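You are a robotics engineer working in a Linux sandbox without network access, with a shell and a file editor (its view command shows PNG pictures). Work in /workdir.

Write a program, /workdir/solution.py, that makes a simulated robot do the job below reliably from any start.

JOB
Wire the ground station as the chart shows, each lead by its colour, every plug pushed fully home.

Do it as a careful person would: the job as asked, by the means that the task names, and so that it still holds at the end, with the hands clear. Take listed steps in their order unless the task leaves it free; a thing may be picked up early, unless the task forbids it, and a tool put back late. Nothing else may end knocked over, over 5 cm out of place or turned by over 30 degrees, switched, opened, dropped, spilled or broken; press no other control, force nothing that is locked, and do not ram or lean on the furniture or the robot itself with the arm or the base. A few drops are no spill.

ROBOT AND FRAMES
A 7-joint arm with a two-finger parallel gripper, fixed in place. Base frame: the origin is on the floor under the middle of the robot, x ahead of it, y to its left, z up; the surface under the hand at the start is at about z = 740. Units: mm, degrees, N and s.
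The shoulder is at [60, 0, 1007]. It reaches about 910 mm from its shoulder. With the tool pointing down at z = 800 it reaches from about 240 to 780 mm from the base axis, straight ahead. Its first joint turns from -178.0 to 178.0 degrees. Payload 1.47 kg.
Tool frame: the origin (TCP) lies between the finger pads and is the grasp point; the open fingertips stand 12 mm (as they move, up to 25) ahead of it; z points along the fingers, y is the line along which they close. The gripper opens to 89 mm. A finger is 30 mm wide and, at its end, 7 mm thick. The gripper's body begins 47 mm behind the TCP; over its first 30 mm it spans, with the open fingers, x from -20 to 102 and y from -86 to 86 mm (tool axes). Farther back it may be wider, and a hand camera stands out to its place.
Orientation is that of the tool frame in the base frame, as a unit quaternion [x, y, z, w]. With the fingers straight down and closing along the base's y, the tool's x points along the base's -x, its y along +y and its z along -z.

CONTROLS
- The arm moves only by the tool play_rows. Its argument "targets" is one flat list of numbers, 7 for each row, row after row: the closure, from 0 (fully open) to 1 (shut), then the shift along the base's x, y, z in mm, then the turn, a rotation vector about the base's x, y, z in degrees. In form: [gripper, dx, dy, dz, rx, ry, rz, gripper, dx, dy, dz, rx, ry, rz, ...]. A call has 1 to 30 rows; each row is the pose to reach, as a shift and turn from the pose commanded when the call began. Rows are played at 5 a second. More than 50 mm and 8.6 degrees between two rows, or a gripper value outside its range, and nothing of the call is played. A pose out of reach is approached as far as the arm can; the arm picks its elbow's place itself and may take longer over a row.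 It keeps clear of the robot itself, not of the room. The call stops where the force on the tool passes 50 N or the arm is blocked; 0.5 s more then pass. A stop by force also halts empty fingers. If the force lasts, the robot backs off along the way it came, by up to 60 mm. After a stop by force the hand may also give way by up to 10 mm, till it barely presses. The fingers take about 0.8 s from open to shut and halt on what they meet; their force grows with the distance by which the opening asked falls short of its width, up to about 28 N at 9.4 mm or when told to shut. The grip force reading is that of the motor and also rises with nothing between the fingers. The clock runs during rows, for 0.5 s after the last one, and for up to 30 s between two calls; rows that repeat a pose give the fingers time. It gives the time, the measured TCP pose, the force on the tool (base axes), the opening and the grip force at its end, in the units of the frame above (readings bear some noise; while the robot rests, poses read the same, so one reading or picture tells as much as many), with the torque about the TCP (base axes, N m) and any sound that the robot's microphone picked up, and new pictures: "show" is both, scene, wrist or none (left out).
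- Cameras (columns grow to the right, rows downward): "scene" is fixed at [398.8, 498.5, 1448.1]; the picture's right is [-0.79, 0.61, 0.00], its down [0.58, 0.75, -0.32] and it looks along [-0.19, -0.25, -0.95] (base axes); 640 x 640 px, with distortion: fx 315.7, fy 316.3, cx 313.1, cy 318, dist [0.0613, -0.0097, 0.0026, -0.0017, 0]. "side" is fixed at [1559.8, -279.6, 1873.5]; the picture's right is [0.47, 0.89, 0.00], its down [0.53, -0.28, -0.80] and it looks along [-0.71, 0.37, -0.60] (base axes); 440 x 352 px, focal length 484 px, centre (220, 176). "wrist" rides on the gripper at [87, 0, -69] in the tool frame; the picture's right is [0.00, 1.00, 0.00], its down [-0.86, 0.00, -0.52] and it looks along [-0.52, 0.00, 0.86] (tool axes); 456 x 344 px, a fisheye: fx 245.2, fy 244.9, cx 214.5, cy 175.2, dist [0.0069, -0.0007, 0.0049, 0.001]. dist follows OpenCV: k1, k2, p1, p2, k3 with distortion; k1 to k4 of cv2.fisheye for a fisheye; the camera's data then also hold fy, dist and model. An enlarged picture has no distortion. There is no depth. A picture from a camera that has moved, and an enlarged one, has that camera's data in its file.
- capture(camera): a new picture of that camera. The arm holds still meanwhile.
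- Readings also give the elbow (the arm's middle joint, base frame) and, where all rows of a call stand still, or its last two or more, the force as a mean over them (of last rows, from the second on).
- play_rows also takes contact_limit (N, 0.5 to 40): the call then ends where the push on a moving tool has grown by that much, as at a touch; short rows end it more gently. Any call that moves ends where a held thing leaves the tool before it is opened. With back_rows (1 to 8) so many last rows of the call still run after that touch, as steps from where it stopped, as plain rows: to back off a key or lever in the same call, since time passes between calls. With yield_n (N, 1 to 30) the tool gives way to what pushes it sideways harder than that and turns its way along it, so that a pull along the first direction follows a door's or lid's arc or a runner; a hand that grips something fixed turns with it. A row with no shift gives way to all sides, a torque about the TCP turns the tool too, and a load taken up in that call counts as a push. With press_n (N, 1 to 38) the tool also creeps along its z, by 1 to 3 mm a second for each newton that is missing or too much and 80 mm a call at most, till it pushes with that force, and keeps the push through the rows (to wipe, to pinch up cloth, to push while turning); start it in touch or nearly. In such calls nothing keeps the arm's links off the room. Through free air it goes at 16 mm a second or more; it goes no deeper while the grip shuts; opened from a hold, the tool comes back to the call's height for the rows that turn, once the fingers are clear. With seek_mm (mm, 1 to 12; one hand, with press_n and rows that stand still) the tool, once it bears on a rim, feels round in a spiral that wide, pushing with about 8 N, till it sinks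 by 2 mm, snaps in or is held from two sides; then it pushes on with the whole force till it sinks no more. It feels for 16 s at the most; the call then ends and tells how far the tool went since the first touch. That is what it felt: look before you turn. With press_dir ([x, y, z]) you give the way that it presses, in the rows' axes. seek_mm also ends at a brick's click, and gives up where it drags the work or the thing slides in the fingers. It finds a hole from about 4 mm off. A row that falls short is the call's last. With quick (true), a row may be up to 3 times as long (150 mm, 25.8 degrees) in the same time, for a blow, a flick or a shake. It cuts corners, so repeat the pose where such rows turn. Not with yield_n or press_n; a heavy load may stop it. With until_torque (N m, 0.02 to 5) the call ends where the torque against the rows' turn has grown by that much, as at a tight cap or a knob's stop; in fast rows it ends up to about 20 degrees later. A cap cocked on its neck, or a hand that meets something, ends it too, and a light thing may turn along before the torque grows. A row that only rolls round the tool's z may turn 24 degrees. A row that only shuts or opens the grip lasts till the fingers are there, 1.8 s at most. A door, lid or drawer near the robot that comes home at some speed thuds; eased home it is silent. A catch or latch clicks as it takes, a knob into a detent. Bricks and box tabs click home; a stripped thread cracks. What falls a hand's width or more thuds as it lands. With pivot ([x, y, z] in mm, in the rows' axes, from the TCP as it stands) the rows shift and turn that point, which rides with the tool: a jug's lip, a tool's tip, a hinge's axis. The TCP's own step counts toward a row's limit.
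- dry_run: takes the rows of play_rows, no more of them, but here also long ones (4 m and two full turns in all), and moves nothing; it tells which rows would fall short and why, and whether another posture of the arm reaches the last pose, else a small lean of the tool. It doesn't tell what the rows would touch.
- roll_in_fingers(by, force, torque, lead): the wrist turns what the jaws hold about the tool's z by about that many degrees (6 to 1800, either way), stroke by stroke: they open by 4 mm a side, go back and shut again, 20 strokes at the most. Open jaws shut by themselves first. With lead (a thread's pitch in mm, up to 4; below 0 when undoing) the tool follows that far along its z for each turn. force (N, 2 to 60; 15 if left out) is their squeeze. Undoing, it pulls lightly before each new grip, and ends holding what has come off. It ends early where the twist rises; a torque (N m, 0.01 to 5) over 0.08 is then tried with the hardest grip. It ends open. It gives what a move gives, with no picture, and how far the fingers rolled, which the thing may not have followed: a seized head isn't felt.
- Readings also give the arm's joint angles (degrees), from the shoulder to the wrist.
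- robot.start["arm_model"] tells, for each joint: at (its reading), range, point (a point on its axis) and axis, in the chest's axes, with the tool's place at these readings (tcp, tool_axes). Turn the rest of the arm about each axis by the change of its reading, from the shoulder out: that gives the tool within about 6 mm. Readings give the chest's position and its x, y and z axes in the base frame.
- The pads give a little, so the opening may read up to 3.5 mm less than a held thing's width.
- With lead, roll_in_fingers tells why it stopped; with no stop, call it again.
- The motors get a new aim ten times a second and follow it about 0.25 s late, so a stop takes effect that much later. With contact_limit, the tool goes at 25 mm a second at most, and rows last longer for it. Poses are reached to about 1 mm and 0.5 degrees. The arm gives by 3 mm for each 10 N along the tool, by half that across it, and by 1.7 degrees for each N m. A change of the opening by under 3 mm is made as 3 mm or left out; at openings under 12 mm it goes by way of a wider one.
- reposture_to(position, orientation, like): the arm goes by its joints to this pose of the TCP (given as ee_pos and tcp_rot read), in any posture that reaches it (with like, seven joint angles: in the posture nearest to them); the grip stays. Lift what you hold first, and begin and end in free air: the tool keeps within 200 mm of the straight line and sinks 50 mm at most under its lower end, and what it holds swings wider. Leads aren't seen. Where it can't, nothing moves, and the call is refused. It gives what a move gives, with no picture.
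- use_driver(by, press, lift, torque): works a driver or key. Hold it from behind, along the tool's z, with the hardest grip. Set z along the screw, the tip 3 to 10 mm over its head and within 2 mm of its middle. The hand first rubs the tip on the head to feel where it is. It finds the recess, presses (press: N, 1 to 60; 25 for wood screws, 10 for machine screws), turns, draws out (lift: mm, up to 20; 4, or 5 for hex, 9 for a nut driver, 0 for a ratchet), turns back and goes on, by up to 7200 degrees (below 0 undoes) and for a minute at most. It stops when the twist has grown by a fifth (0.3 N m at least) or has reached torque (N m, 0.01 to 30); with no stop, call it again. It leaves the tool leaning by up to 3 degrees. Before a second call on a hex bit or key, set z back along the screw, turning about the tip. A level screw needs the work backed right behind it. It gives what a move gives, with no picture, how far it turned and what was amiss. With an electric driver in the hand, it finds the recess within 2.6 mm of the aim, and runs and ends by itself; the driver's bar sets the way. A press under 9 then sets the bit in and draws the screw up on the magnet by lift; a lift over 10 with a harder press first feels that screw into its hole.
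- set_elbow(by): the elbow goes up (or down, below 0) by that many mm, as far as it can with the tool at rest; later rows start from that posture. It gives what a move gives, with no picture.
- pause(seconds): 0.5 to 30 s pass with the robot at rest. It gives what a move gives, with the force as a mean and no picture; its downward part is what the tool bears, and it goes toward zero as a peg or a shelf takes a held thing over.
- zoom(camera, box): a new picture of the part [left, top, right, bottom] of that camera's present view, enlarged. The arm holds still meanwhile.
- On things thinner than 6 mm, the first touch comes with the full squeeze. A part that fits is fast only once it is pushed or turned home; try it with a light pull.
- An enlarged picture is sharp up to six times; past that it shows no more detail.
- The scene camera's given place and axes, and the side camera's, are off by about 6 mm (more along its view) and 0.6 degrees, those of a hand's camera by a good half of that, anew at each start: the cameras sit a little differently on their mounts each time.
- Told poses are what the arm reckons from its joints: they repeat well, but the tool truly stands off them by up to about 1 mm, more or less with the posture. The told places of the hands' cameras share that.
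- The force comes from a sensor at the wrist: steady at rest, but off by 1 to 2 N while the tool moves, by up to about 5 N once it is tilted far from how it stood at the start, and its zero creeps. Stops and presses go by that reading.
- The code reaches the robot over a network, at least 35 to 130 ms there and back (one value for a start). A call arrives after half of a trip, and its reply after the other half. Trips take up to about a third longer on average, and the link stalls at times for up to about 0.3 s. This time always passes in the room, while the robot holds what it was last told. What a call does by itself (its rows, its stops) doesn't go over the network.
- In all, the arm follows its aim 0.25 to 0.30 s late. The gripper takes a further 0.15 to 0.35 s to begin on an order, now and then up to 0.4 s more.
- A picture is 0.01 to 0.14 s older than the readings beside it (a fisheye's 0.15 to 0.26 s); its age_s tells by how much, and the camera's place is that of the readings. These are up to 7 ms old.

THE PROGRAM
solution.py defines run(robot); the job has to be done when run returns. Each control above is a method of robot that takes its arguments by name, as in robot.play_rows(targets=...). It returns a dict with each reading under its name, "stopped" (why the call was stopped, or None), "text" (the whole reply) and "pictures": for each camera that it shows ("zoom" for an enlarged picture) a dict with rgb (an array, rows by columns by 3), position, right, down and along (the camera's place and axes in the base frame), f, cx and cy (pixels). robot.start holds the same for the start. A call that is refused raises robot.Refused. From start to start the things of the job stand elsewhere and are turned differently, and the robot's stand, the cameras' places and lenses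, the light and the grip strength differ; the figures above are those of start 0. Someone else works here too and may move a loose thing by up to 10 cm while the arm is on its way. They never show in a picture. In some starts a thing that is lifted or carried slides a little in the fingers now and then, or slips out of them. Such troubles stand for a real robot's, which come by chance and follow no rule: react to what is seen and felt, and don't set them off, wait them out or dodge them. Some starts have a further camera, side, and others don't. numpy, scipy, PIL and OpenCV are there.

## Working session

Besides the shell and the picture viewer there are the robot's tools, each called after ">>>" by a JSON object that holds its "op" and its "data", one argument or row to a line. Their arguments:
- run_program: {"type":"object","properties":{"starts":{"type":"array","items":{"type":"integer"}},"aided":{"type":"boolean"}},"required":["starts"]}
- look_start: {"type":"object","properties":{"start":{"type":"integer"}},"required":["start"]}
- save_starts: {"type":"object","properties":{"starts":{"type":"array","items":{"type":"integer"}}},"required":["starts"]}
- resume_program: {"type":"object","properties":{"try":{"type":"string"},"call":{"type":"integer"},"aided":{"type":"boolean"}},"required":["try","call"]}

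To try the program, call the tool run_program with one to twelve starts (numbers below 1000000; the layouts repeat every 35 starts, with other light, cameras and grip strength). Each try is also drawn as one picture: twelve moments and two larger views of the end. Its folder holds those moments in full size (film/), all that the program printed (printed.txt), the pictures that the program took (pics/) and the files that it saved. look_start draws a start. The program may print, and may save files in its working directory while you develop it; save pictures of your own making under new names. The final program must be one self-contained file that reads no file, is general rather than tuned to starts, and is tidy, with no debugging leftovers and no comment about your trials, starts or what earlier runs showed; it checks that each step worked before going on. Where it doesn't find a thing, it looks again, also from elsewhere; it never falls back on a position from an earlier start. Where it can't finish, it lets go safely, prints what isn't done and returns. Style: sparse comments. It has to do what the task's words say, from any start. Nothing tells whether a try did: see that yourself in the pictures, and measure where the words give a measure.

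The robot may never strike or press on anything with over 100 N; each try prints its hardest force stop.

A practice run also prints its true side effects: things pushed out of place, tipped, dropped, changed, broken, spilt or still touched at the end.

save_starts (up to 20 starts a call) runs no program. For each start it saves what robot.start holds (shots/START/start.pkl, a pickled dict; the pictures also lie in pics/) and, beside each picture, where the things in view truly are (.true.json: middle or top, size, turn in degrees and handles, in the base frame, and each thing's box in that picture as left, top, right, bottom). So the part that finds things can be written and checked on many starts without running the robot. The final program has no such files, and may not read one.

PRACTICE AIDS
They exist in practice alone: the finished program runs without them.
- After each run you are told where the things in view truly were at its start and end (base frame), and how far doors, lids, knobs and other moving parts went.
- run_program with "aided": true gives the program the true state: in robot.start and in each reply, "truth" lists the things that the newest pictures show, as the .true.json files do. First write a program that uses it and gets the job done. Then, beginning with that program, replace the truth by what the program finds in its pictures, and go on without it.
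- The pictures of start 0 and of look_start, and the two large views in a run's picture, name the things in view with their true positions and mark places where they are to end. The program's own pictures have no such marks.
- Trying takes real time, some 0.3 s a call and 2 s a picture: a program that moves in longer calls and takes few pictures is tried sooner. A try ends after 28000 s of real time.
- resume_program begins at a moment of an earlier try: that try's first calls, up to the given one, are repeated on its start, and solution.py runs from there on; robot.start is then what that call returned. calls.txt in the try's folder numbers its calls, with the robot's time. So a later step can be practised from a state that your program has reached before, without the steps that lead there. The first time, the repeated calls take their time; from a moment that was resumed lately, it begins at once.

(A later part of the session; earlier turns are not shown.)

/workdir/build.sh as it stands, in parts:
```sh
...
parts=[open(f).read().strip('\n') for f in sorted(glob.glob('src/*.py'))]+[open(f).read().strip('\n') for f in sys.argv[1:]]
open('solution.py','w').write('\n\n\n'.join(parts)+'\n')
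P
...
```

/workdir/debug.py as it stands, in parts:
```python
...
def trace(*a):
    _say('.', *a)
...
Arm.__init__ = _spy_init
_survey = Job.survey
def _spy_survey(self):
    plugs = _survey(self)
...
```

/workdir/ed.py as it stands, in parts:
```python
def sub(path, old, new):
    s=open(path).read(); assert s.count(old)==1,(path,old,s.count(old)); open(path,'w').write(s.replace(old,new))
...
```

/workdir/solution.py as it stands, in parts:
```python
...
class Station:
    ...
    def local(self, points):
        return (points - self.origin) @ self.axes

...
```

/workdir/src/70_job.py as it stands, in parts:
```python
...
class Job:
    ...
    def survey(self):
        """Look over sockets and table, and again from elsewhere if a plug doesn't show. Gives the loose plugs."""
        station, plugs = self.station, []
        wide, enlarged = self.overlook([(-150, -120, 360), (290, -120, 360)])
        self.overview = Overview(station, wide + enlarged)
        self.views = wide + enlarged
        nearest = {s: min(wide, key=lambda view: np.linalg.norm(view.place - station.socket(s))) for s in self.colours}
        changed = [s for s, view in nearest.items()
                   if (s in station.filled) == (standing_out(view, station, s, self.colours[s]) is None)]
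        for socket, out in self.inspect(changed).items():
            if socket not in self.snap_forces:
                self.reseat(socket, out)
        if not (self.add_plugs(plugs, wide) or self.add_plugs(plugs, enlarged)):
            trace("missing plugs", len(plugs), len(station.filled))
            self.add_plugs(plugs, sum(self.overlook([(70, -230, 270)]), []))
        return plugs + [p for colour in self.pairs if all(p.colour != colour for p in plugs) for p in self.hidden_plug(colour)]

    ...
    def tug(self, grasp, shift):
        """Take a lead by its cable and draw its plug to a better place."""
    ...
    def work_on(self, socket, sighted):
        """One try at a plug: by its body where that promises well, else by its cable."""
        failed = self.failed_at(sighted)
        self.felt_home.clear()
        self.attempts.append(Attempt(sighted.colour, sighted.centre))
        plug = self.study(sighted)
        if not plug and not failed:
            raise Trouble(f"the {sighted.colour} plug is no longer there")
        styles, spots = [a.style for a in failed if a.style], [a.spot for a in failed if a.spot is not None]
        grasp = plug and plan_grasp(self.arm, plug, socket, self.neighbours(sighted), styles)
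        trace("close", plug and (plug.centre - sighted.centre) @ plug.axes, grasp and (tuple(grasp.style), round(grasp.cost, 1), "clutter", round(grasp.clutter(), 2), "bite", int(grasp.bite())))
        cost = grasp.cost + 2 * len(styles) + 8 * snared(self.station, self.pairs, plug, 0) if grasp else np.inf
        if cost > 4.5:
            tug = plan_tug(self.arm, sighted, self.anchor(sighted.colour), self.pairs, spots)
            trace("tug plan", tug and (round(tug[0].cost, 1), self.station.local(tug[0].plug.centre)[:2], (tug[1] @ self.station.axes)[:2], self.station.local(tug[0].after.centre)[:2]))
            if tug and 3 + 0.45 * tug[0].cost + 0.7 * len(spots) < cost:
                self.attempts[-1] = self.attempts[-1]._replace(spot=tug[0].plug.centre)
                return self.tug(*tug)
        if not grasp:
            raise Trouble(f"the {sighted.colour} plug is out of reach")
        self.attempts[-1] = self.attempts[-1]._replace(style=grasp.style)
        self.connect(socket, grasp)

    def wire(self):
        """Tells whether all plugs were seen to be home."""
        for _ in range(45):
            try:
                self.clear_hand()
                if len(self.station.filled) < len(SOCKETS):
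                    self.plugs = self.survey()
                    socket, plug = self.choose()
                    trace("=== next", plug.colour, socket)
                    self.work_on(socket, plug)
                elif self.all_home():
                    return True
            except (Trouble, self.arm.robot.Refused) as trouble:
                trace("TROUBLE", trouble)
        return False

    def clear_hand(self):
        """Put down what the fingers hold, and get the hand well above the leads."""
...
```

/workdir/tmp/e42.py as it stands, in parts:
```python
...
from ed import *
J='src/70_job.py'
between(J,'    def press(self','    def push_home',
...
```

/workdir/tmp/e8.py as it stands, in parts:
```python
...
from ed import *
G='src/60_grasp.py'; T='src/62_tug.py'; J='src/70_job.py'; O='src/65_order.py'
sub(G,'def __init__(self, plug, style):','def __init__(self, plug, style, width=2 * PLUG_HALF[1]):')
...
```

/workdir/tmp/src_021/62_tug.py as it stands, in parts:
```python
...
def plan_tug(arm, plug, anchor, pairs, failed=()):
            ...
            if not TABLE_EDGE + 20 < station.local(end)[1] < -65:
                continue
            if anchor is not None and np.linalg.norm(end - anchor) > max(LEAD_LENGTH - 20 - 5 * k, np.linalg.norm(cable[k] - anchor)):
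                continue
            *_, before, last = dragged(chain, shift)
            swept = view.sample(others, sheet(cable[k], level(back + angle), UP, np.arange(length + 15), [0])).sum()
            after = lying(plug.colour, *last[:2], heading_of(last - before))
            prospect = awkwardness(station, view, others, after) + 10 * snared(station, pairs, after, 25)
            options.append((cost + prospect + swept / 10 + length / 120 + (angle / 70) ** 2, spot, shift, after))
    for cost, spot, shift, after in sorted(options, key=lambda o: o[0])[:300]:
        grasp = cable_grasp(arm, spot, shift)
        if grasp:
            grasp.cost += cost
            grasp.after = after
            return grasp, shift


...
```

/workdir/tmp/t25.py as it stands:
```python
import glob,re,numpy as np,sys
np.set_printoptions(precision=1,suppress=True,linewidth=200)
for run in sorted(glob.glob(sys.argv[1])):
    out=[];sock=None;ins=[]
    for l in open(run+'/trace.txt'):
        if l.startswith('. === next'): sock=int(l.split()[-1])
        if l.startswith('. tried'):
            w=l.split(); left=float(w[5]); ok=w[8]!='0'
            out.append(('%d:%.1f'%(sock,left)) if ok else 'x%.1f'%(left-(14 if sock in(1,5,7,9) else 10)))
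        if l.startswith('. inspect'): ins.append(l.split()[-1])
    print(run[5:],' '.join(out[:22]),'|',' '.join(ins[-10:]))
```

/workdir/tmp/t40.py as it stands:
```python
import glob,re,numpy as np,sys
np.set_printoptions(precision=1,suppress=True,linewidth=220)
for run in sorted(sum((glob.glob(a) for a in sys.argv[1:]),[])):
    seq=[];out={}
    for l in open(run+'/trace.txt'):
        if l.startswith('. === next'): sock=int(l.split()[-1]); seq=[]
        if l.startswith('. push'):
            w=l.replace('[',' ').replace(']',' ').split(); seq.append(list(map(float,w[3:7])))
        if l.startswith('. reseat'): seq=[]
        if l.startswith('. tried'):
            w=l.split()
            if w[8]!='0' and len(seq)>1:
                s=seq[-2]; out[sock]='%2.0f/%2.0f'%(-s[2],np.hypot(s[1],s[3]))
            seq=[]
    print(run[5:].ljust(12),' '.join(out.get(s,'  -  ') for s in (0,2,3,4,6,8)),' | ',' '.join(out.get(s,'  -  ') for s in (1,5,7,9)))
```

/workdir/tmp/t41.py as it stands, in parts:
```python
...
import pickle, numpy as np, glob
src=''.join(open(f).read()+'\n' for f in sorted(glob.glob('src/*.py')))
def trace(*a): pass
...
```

```bash
cd /workdir && python3 rs.py runs/032_* | cut -c1-200; python3 tmp/t25.py 'runs/032*' | cut -c1-200; python3 tmp/t40.py 'runs/032*'; grep -h TROUBLE runs/01[6-9]*/trace.txt runs/022*/trace.txt runs/029*/trace.txt runs/032*/trace.txt | sed -E 's/(red|yellow|blue|orange|purple)/X/' | sort | uniq -c | sort -rn; grep -h HEARD runs/01[6-9]*/trace.txt runs/022*/trace.txt runs/029*/trace.txt runs/032*/trace.txt | cut -d' ' -f4- | sort | uniq -c
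```

```text
== runs/032_start11 13
#186 purple 9 (37,14,12,0,0) c6.2/0.0 notug t-1.05 o14.0 laid[,309,-155,6]
#373 orange 8 (47,0,0,0,0) c0.2/0.0 t-0.12 o13.3 IN missing p
#426 orange 4 (0,0,0,-17,0) c6.6/0.52 tug(1,([-55,-120.]),([42,42]),([-54,-100])) t0.06 o2.9 TUG
#554 blue 6 (10,0,0,0,0) c10.0/4.19 notug t3.38 o13.3 laid[212,-95,6]
#586 blue 6 (10,0,0,0,0) c0.0/0.0 t-0.12 o13.0 IN real 1248 s, cpu 59 s, sim 1011 s
== runs/032_start35 16
#88 red 3 (10,8,0,0,0) c1.9/0.35 t0.06 o18.5 !fingers didn't shut on what 
#113 red 3 (28,8,0,0,0) c3.9/0.53 tug(14,([-99,-87]),([-46,-38]),([131,-48])) t0.46 o18.5 !fingers didn't shut on what 
#237 red 3 (10,8,0,0,0) c5.3/0.47 tug(15,([-141,-114]),([-39,7]),([155,-48])) t0.09 o18.0 !fingers didn't shut on what 
#261 red 3 (37,8,12,0,0) c5.4/0.77 tug(15,([-142,-113]),([-39,7]),([155,-48])) t0.16 o2.8 TUG
#387 purple 7 (10,-8,0,0,0) c0.4/0.0 tug(4,([10,-72]),([164,-145]),([124,-174])) !cable can't be taken there
#404 purple 7 (10,-8,0,0,0) c0.4/0.0 tug(7,([155,-112]),([176.,-37]),([119,-101.])) t0.26 o3.2 TUG
#630 blue 6 (10,0,0,0,4) c2.8/0.35 t-0.52 o13.2 IN real 1232 s, cpu 56 s, sim 1050 s
== runs/032_start38 13
#88 yellow 1 (0,14,180,22,0) c7.9/0.39 notug t3.51 o14.0 laid[,-8,-145,6]
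#467 blue 6 (10,0,0,0,4) c3.2/0.46 t3.28 !something is in way of finge
#535 blue 2 (10,0,180,12,0) c4.9/0.0 notug t0.28 o13.2 no way to no way to no way to laid[-241,-95,6]
#569 blue 2 (10,0,0,0,0) c0.2/0.0 t0.28 o13.2 IN real 1272 s, cpu 57 s, sim 948 s
== runs/032_start42 15
#189 purple 9 (10,14,12,0,0) c4.9/0.0 notug t-0.38 o14.0 laid[,271,-155,6]
#419 red 3 (10,0,0,0,4) c4.1/0.7 !red plug has moved
#437 red 3 (19,0,-12,0,4) c6.2/0.89 tug(3,([16,-144]),([-131,-49.]),([30,-146])) t0.16 o3.2 TUG! CAUGHT [ -80.8 -178.3   98.3] [ 1.
#571 orange 4 (10,0,-12,0,0) c6.6/1.55 tug(2,([88,-151]),([174,-42]),([100,-156])) t0.26 o3.2 TUG
#601 orange 4 (37,0,0,12,0) c8.2/0.67 tug(0,([145,-162]),([50,-32.]),([155,-170.])) t0.06 o2.8 TUG
#631 orange 4 (10,0,0,0,0) c0.0/0.0 t0.18 o12.9 IN real 1311 s, cpu 67 s, sim 1106 s
== runs/032_start43 17
#135 blue 2 (10,-8,12,0,0) c1.7/0.0 t8.02 !something is in way of finge
#156 blue 2 (10,-8,12,0,0) c4.6/0.0 notug t7.77 !something is in way of finge
#177 blue 2 (0,14,180,0,0) c5.2/0.0 notug t-0.77 o14.4 laid[-172,-95,6]
#259 blue 6 (0,-8,180,12,0) c5.2/0.0 tug(2,([269,-62]),([-69,-97]),([231,-124])) t-0.24 o2.7 TUG
#290 blue 6 (47,0,0,0,0) c7.8/1.61 tug(1,([202,-162]),([-78.,17]),([170,-150])) t-0.24 o2.7 TUG
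#475 yellow 5 (0,0,0,22,0) c4.8/0.0 tug(7,([57,-154]),([-93,35]),([181,-179])) t0.01 o13.3 laid[251,-95,6]
#555 purple 7 (0,0,180,12,0) c4.4/0.02 t0.01 o13.3 laid[,6,-115,6]
#688 red 3 (10,0,0,0,0) c0.0/0.0 t-0.22 o12.9 IN real 1347 s, cpu 63 s, sim 1165 s
== runs/032_start69 12
#88 yellow 1 (47,-8,-24,0,0) c7.4/1.04 notug t0.65 o13.3 x IN
#193 orange 8 (47,0,0,0,0) c0.3/0.0 t-1.22 o12.7 x IN
#301 purple 9 (10,20,0,0,0) c6.3/0.0 notug t-0.13 o13.5 !plug didn't come up
#327 purple 9 (47,8,24,0,0) c2.8/0.0 notug t-2.45 o13.3 x IN missing p
#388 purple 7 (28,-8,-12,0,0) c1.7/0.0 t0.57 o13.5 IN missing p
#446 red 3 (10,0,0,0,0) c0.0/0.0 t0.38 o13.3 IN missing p
#557 blue 6 nograsp tug(5,([259,-64]),([-107,-53]),([239,-74])) t-0.54 o3.1 TUG CAUGHT [ 155.  -119.6  103.6] [ 1.
#600 blue 6 (10,0,0,0,0) c0.1/0.0 t-0.52 o12.7 IN real 1315 s, cpu 62 s, sim 967 s
032_start11 1:0.8 5:-0.0 0:0.3 9:-0.9 7:0.1 3:0.8 8:-0.6 4:0.3 2:0.8 6:0.1 | -0.3 -0.3 -0.3 -0.5 -0.6 -0.6 -0.7 -0.6 -1.3 -1.2
032_start35 0:0.2 1:0.1 5:-0.0 3:0.3 9:-0.5 7:0.4 4:0.2 8:-0.3 2:0.4 6:0.2 | -0.0 0.1 -0.2 -0.4 -0.3 -0.5 -0.8 -0.5 -0.6 -0.6
032_start38 0:-0.2 1:-0.3 5:-0.4 9:-0.3 7:0.9 3:0.3 8:0.2 4:0.0 6:0.3 2:0.2 | -0.2 0.1 -0.4 -0.2 -0.1 0.1 -0.2 0.1 0.2 0.1
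032_start42 1:0.5 5:0.1 6:0.2 9:-0.3 7:0.3 2:0.2 0:0.2 3:0.1 8:0.3 4:0.2 | -0.5 -0.7 -0.8 -0.4 -0.2 -0.6 -0.9 -1.0 -0.7 -0.8
032_start43 8:-0.2 4:0.9 2:0.7 6:0.3 1:0.5 9:-0.4 5:-0.2 7:-0.1 0:0.4 3:0.3 | -1.2 -1.2 -1.2 -1.4 -1.3 -1.0 -1.0 -1.1 -1.0 -1.0
032_start69 0:-1.0 x-1.5 1:-1.0 5:1.5 x-1.3 8:1.8 4:0.6 x1.9 9:2.6 7:0.8 3:-0.1 2:-0.3 6:0.2 | -1.2 -0.7 -1.2 -1.1 -1.0 -0.1 -0.3 0.1 -0.2 -0.1
032_start11  13/ 2 13/ 4 16/ 2 19/ 5 15/ 2 10/ 2  |  16/ 4 19/ 4 15/ 3 25/ 4
032_start35  18/ 4 15/ 2 15/ 2 18/ 3 11/ 3 10/ 3  |  10/ 2 17/ 5 16/ 4 14/ 4
032_start38  20/ 3 14/ 4 15/ 2  9/ 2 10/ 2 15/ 2  |  12/ 3  9/ 2  9/ 2 25/ 4
032_start42  17/ 3 14/ 3 17/ 4 19/ 4 20/ 5 10/ 3  |  21/ 5 12/ 2 11/ 2 23/ 5
032_start43  17/ 4 23/ 4 14/ 3  8/ 1  8/ 1 17/ 3  |  21/ 5 12/ 2  8/ 1 18/ 3
032_start69  20/ 4 10/ 2 13/ 3 13/ 3 15/ 4 18/ 5  |   8/ 1 18/ 4 17/ 3  8/ 3
     19 . TROUBLE something is in the way of the fingers
     16 . TROUBLE the fingers didn't shut on what they were to take
     10 . TROUBLE the cable can't be taken there
      5 . TROUBLE the plug didn't come up
      5 . TROUBLE the X lead got caught or slipped
      3 . TROUBLE the X plug is no longer there
      2 . TROUBLE no place to look from
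      1 . TROUBLE the force on the tool passed its limit at 50 N (the readings are from after the stop); the commanded pose is now the measuX one
      1 . TROUBLE the X plug slipped out
      1 . TROUBLE the X plug has moved
     10 pop
```

View /workdir/runs/032_start43/film.png

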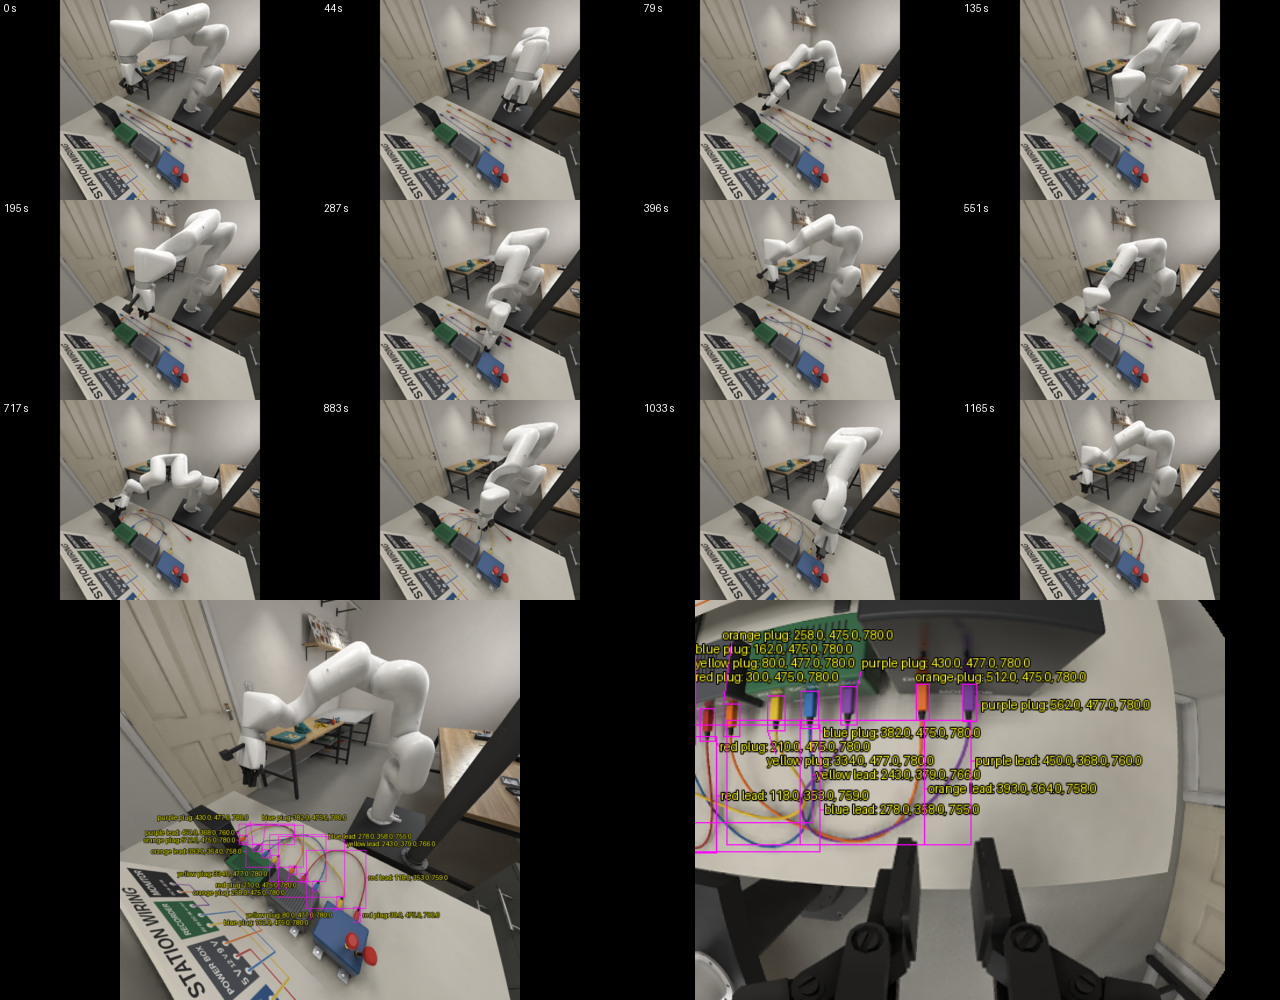

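```bash
cd /workdir && grep -l "HEARD" runs/01[6-9]*/trace.txt runs/022*/trace.txt runs/029*/trace.txt runs/032*/trace.txt; grep -n "no place to look\|TROUBLE the force" runs/01[6-9]*/trace.txt runs/022*/trace.txt runs/029*/trace.txt runs/032*/trace.txt | cut -c1-100; grep -c refused runs/022*/trace.txt runs/029*/trace.txt runs/032*/trace.txt | tr '\n' ' '; echo; grep -B9 -A2 "has moved" runs/032_start42/trace.txt | cut -c1-160; grep -h "rings" runs/022*/trace.txt runs/029*/trace.txt runs/032*/trace.txt
```

```text
runs/019_start29/trace.txt
runs/018_start28/trace.txt:159:. TROUBLE the force on the tool passed its limit at 50 N (the reading
runs/018_start28/trace.txt:738:. TROUBLE no place to look from
runs/018_start28/trace.txt:946:. TROUBLE no place to look from
runs/022_start29/trace.txt:1 runs/022_start50/trace.txt:0 runs/022_start52/trace.txt:0 runs/022_start66/trace.txt:4 runs/022_start68/trace.txt:0 runs/022_start69/trace.txt:0 runs/029_start11/trace.txt:0 runs/029_start16/trace.txt:1 runs/029_start22/trace.txt:0 runs/029_start6/trace.txt:0 runs/029_start66/trace.txt:3 runs/029_start69/trace.txt:0 runs/032_start11/trace.txt:0 runs/032_start35/trace.txt:0 runs/032_start38/trace.txt:0 runs/032_start42/trace.txt:0 runs/032_start43/trace.txt:1 runs/032_start69/trace.txt:0 
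. option red 3 [ 167. -122.] -104 12.2 ((10, 0, 0, 0, 0), 10.0)
. === next red 3
   #420 657s rp [  96.7 -102.1  156.9] [ 62   9   2 118 -13  51  88] dq 1   
   #422 pic
. close [ 2.  -1.6  0. ] ((10, 0, 0, 0, 4), 4.1, 'clutter', 0.7, 'bite', 89)
. hover costs [0.  0.1 0.1] [0.  0.  0.1]
   #423 660s rp [ 161.1 -124.5   97.4] [ 59  15  -4 123 -11  35  55] dq 1   
   #426 pic
. refine [0.1 0.7 0. ] -22.2
. TROUBLE the red plug has moved
   #427 668s rows [ 160.8 -124.   250.1] [-0.2, 0.0, -0.6] 22.1 [ 58   3  -2 111  -8  59  51]  
   #428 671s rp [ 290.2 -185.8  270.2] [ 32  10   3 100  13  62 -61] dq 0   
. rings 29 27 0.71 [308.7 490.5 740. ] 90.09 [-0.3  1.3 10.4  0.2 -0.2 -0.1]
. rings 29 29 0.09 [159.5 489.6 740. ] 90.04 [-1.1 -0.3  6.8  0.3 -0.1 -0. ]
. rings 29 29 0.3 [209.7 539.5 740. ] 89.76 [-3.1  2.1  3.9 -0.  -0.1 -0.1]
. rings 29 29 0.19 [ 440.5 -310.6  740. ] 0.01 [-2.2  3.8  2.1  0.2  0.2  0.2]
. rings 29 29 0.11 [160.  489.7 740. ] 90.05 [-0.2  3.5 -2.8 -0.   0.1 -0.1]
. rings 29 29 0.61 [212.7 589.7 740. ] 90.07 [-1.5 -2.6 -2.1 -0.2 -0.2  0.4]
. rings 29 29 0.17 [109.9 589.2 740. ] 89.95 [-0.4  1.9  6.2  0.2 -0.1  0.3]
. rings 29 29 0.15 [210.4 489.3 740. ] 89.94 [ 3.6  0.8 -2.2  0.1 -0.   0.1]
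. rings 29 29 0.3 [210.6 540.6 740. ] 90.16 [ 0.6 -1.2  0.2  0.   0.3 -0.1]
. rings 29 29 0.17 [210.5 539.4 740. ] 90.11 [ 1.9 -1.8  5.1 -0.1 -0.1 -0. ]
. rings 29 29 0.22 [ 440.7 -310.7  740. ] -0.05 [-2.4  4.   2.4  0.1  0.2  0.2]
. rings 29 29 0.57 [212.6 589.7 740. ] 90.15 [-1.5 -3.  -2.2 -0.1 -0.2  0.5]
. rings 29 29 0.17 [109.9 589.2 740. ] 89.93 [-0.6  1.9  6.2  0.2 -0.1  0.3]
. rings 29 29 0.29 [309.4 490.3 740. ] 90.06 [ 1.9 -0.3 10.1  0.   0.3  0.1]
. rings 29 29 0.09 [109.4 539.6 740. ] 90.1 [ 0.7 -2.2  1.6 -0.1  0.4  0.1]
. rings 29 29 0.14 [209.9 540.  740. ] 90.06 [-4.6  1.3  2.4 -0.1 -0.2  0.2]
. rings 29 29 0.32 [209.3 489.1 740. ] 89.9 [-1.   0.7  8.1 -0.2 -0.3 -0.1]
. rings 29 29 0.56 [212.7 589.7 740. ] 90.2 [-1.5 -3.2 -2.1 -0.1 -0.2  0.5]
```

```bash
cd /workdir && cp -r src tmp/src_032 && cat > tmp/e43.py <<'E'
import sys; sys.path.insert(0,'/workdir')
from ed import *
J='src/70_job.py'; T='src/62_tug.py'
sub(J,'        self.views = wide + enlarged\n','')
sub(J,', self.station.local(tug[0].after.centre)[:2]))','))')
sub(T,'            grasp.after = after\n','')
sub(T,'(angle / 70) ** 2, spot, shift, after))','(angle / 70) ** 2, spot, shift))')
sub(T,'for cost, spot, shift, after in sorted','for cost, spot, shift in sorted')
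sub('debug.py','_survey = Job.survey\n','''_overlook = Job.overlook
def _spy_overlook(self, stands):
    wide, enlarged = _overlook(self, stands)
    if len(stands) > 1: self.views = wide + enlarged
    return wide, enlarged
Job.overlook = _spy_overlook
_survey = Job.survey
''')
E
python3 tmp/e43.py
cat > final.py <<'E'
"""Builds solution.py from src without the tracing."""
import ast,glob,re
text='\n\n\n'.join(open(f).read().strip('\n') for f in sorted(glob.glob('src/*.py')))+'\n'
old='''            try:
                self.clear_hand()
'''
assert text.count(old)==1
text=text.replace(old,'''            with suppress(Trouble, self.arm.robot.Refused):
                self.clear_hand()
''')
old='''            except (Trouble, self.arm.robot.Refused) as trouble:
                trace("TROUBLE", trouble)
'''
assert text.count(old)==1
text=text.replace(old,'')
drop=set()
for n in ast.walk(ast.parse(text)):
    if isinstance(n,ast.Expr) and isinstance(n.value,ast.Call) and getattr(n.value.func,'id','') in('trace','keep'):
        drop|=set(range(n.lineno,n.end_lineno+1))
text=''.join(l for i,l in enumerate(text.splitlines(True),1) if i not in drop)
tree=ast.parse(text)
open('solution.py','w').write(text)
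names=[n.id for n in ast.walk(tree) if isinstance(n,ast.Name) and isinstance(n.ctx,ast.Load)]+[n.attr for n in ast.walk(tree) if isinstance(n,ast.Attribute) and isinstance(n.ctx,ast.Load)]
names=set(names)
for n in ast.walk(tree):
    if isinstance(n,(ast.FunctionDef,ast.ClassDef)) and n.name not in names and not n.name.startswith('__'): print('unused def',n.name)
    if isinstance(n,ast.alias) and (n.asname or n.name) not in names: print('unused import',n.name)
    if isinstance(n,ast.Attribute) and isinstance(n.ctx,ast.Store) and n.attr not in names: print('unused attr',n.attr)
    if isinstance(n,ast.FunctionDef):
        loads={m.id for m in ast.walk(n) if isinstance(m,ast.Name) and isinstance(m.ctx,ast.Load)}
        for m in ast.walk(n):
            if isinstance(m,ast.Name) and isinstance(m.ctx,ast.Store) and m.id not in loads and m.id!='_': print('unused local',n.name,m.id)
            if isinstance(m,ast.arg) and m.arg not in loads and m.arg!='self': print('unused arg',n.name,m.arg)
for n in tree.body:
    if isinstance(n,ast.Assign):
        for m in ast.walk(n):
            if isinstance(m,ast.Name) and isinstance(m.ctx,ast.Store) and m.id not in names: print('unused const',m.id)
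print(len(text.splitlines()),'lines; long:',sum(len(l)>120 for l in text.splitlines()), re.findall('trace\(|keep\(',text))
E
python3 final.py 2>&1 | grep -v Warn; awk 'length>120{print FILENAME": "FNR": "length": "$0}' solution.py
```

```text
  print(len(text.splitlines()),'lines; long:',sum(len(l)>120 for l in text.splitlines()), re.findall('trace\(|keep\(',text))
1779 lines; long: 34 []
solution.py: 186: 133:             *colours, inside = view.sample(np.dstack([*view.colours.values(), np.ones_like(view.coloured)]), grid).transpose(2, 0, 1)
solution.py: 328: 123:                 step = slopes @ np.linalg.solve(np.swapaxes(slopes, 1, 2) @ slopes + 0.05 * np.eye(6), miss[:, 0, :, None])
solution.py: 346: 123:     side += [(x * a, y * b, z) for x, y, z in ((22, 52, -47), (27, 53, -72), (31, 52, -98), (34, 50, -124), (37, 47, -150))
solution.py: 349: 121:     side += [(x, 14, z) for x, z in ((-56, -84), (-56, -102), (-56, -121), (97, -67), (109, -88), (87, -101), (74, -80))]
solution.py: 571: 127:         """Tool poses with the hand's camera at eye, turned so that it sees the points clear of the fingers; the best first."""
solution.py: 603: 124:         return View(dict(view.picture, position=self.eye, **dict(zip(("right", "down", "along"), self.eye_axes))), self.fix)
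solution.py: 633: 123:             score = score * np.sqrt(np.abs(cv2.filter2D(image, -1, inside / inside.sum(), borderType=cv2.BORDER_CONSTANT)))
solution.py: 663: 125:                               np.arange(-pad * scale, (xs[-1] - xs[0] + pad) * scale), np.arange(-pad * scale, pad * scale)))
solution.py: 717: 121:             off = np.abs(wrap(cv2.cvtColor(colours[None], cv2.COLOR_RGB2HSV)[0, :, :1] - np.repeat([*HUES.values()], 2)))
solution.py: 812: 130:         return [*self.patch(np.arange(-14, 15, 7), (-5.5, 5.5), 6.5).reshape(-1, 3), *self.patch((-23, -19, 19, 24), [0], 2.5)[0]]
solution.py: 844: 123:                           bounds=(guess - 4 * np.array(doubt), guess + 4 * np.array(doubt)), loss="soft_l1", max_nfev=12).x
solution.py: 870: 125:         return view.sample(own, plug.patch(np.arange(-42, -27), np.arange(-6, 7))).max(0).mean() - 1.5 * sleeve / (table + 1)
solution.py: 937: 126:     """How the fingers take a plug: leaning back, leaning sideways, askew, shifted along it, and above cables on the table."""
solution.py: 955: 124:         return self.tilt / 30 + (self.roll / 9) ** 2 / 2 + (self.askew / 14) ** 2 / 2 + abs(self.shift) / 20 + self.rise / 3
solution.py: 959: 123:     (0, *TILTS), (0, 8, -8, 14, -14, 20, -20, 26, -26), (0, 12, -12, 24, -24, 36, -36, 180), (0, 12, 22, -8, -17), (0, 4)))
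solution.py: 981: 122:         self.sink = (self.opening / 2 - PLUG_HALF[1]) * np.tan(np.radians(abs(style.roll))) + TABLE_GAP * bool(style.roll)
solution.py: 984: 128:         self.held = Plug(plug.colour, middle - (self.span.mean() + style.shift) * held.axes @ backward[0], held.axes @ backward)
solution.py: 1021: 121:              + 3 * sum(np.abs(np.subtract(style, other)) @ [1, 1, 1, 1, 4] < 15 for other in failed) for style in STYLES]
solution.py: 1078: 127:         return Plug(expected.colour, expected.centre + expected.axes @ [x[0], 0, x[1]], expected.axes @ turn([0, -1, 0], x[2]))
solution.py: 1118: 122:                                   np.r_[index[:, 1:].flat, index[1:].flat, index[1:, 1:].flat, index[1:, :-1].flat], toll)
solution.py: 1175: 134:             if anchor is not None and np.linalg.norm(end - anchor) > max(LEAD_LENGTH - 20 - 5 * k, np.linalg.norm(cable[k] - anchor)):
solution.py: 1193: 131:     fills = [view.sample(view.colours[spot.colour], o.patch(np.arange(-18, 19, 3), (-2, -1, 0, 1, 2), -4)).mean() for o in options]
solution.py: 1246: 126:         slack = sum(max(LEAD_LENGTH - 40 - np.linalg.norm(e.place - after.ends[0].tail[0]), 0) for e in after.ends if e.loose)
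solution.py: 1256: 121:         over = max(ramp(abs(end.place[0] - SOCKETS[s][2]), 65, 35) for s in other.plugged) * ramp(end.place[1], -90, -60)
solution.py: 1283: 124: SEARCH = [(0, 0), (0, 1.8), (0, -1.8), (1.8, 0), (-1.8, 0), (0, 3.6), (0, -3.6), (1.8, 2), (-1.8, 2), (1.8, -2), (-1.8, -2)]
solution.py: 1353: 130:             if len(same) < len(self.open_sockets(plug.colour)) and all(np.linalg.norm(p.centre - plug.centre) > 25 for p in same):
solution.py: 1370: 127:         return plugs + [p for colour in self.pairs if all(p.colour != colour for p in plugs) for p in self.hidden_plug(colour)]
solution.py: 1383: 122:             frames = {s: station.base(corners((SOCKETS[s][2] - 16, -50, 30), (SOCKETS[s][2] + 16, 0, 50))) for s in group}
solution.py: 1404: 126:         doubtful = [s for s, out in outs.items() if s not in self.snap_forces or out > row[s] + 1 and s not in self.felt_home]
solution.py: 1426: 123:         ends = [End(s, station.local(goes[s].centre)[:2], (goes[s].axes[:, 0] @ station.axes)[:2]) if s in goes else End(s)
solution.py: 1435: 126:                   + len(self.failed_at(plug)) ** 2 / 2, socket, plug) for lay, goes in leads for socket, plug in goes.items()]
solution.py: 1440: 125:             trouble += min(grasp.cost if grasp else np.inf, 10) * (0.15 if len(self.open_sockets(plug.colour)) == 1 else 0.5)
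solution.py: 1499: 128:         """Come down till the table is felt, rise by gap and shut on something within widths. Gives how high the hand stayed."""
solution.py: 1572: 126:         for x, y, swing in itertools.product(here[0] + np.arange(-150, 151, 15), range(-185, -80, 10), (0, 25, -25, 50, -50)):
```

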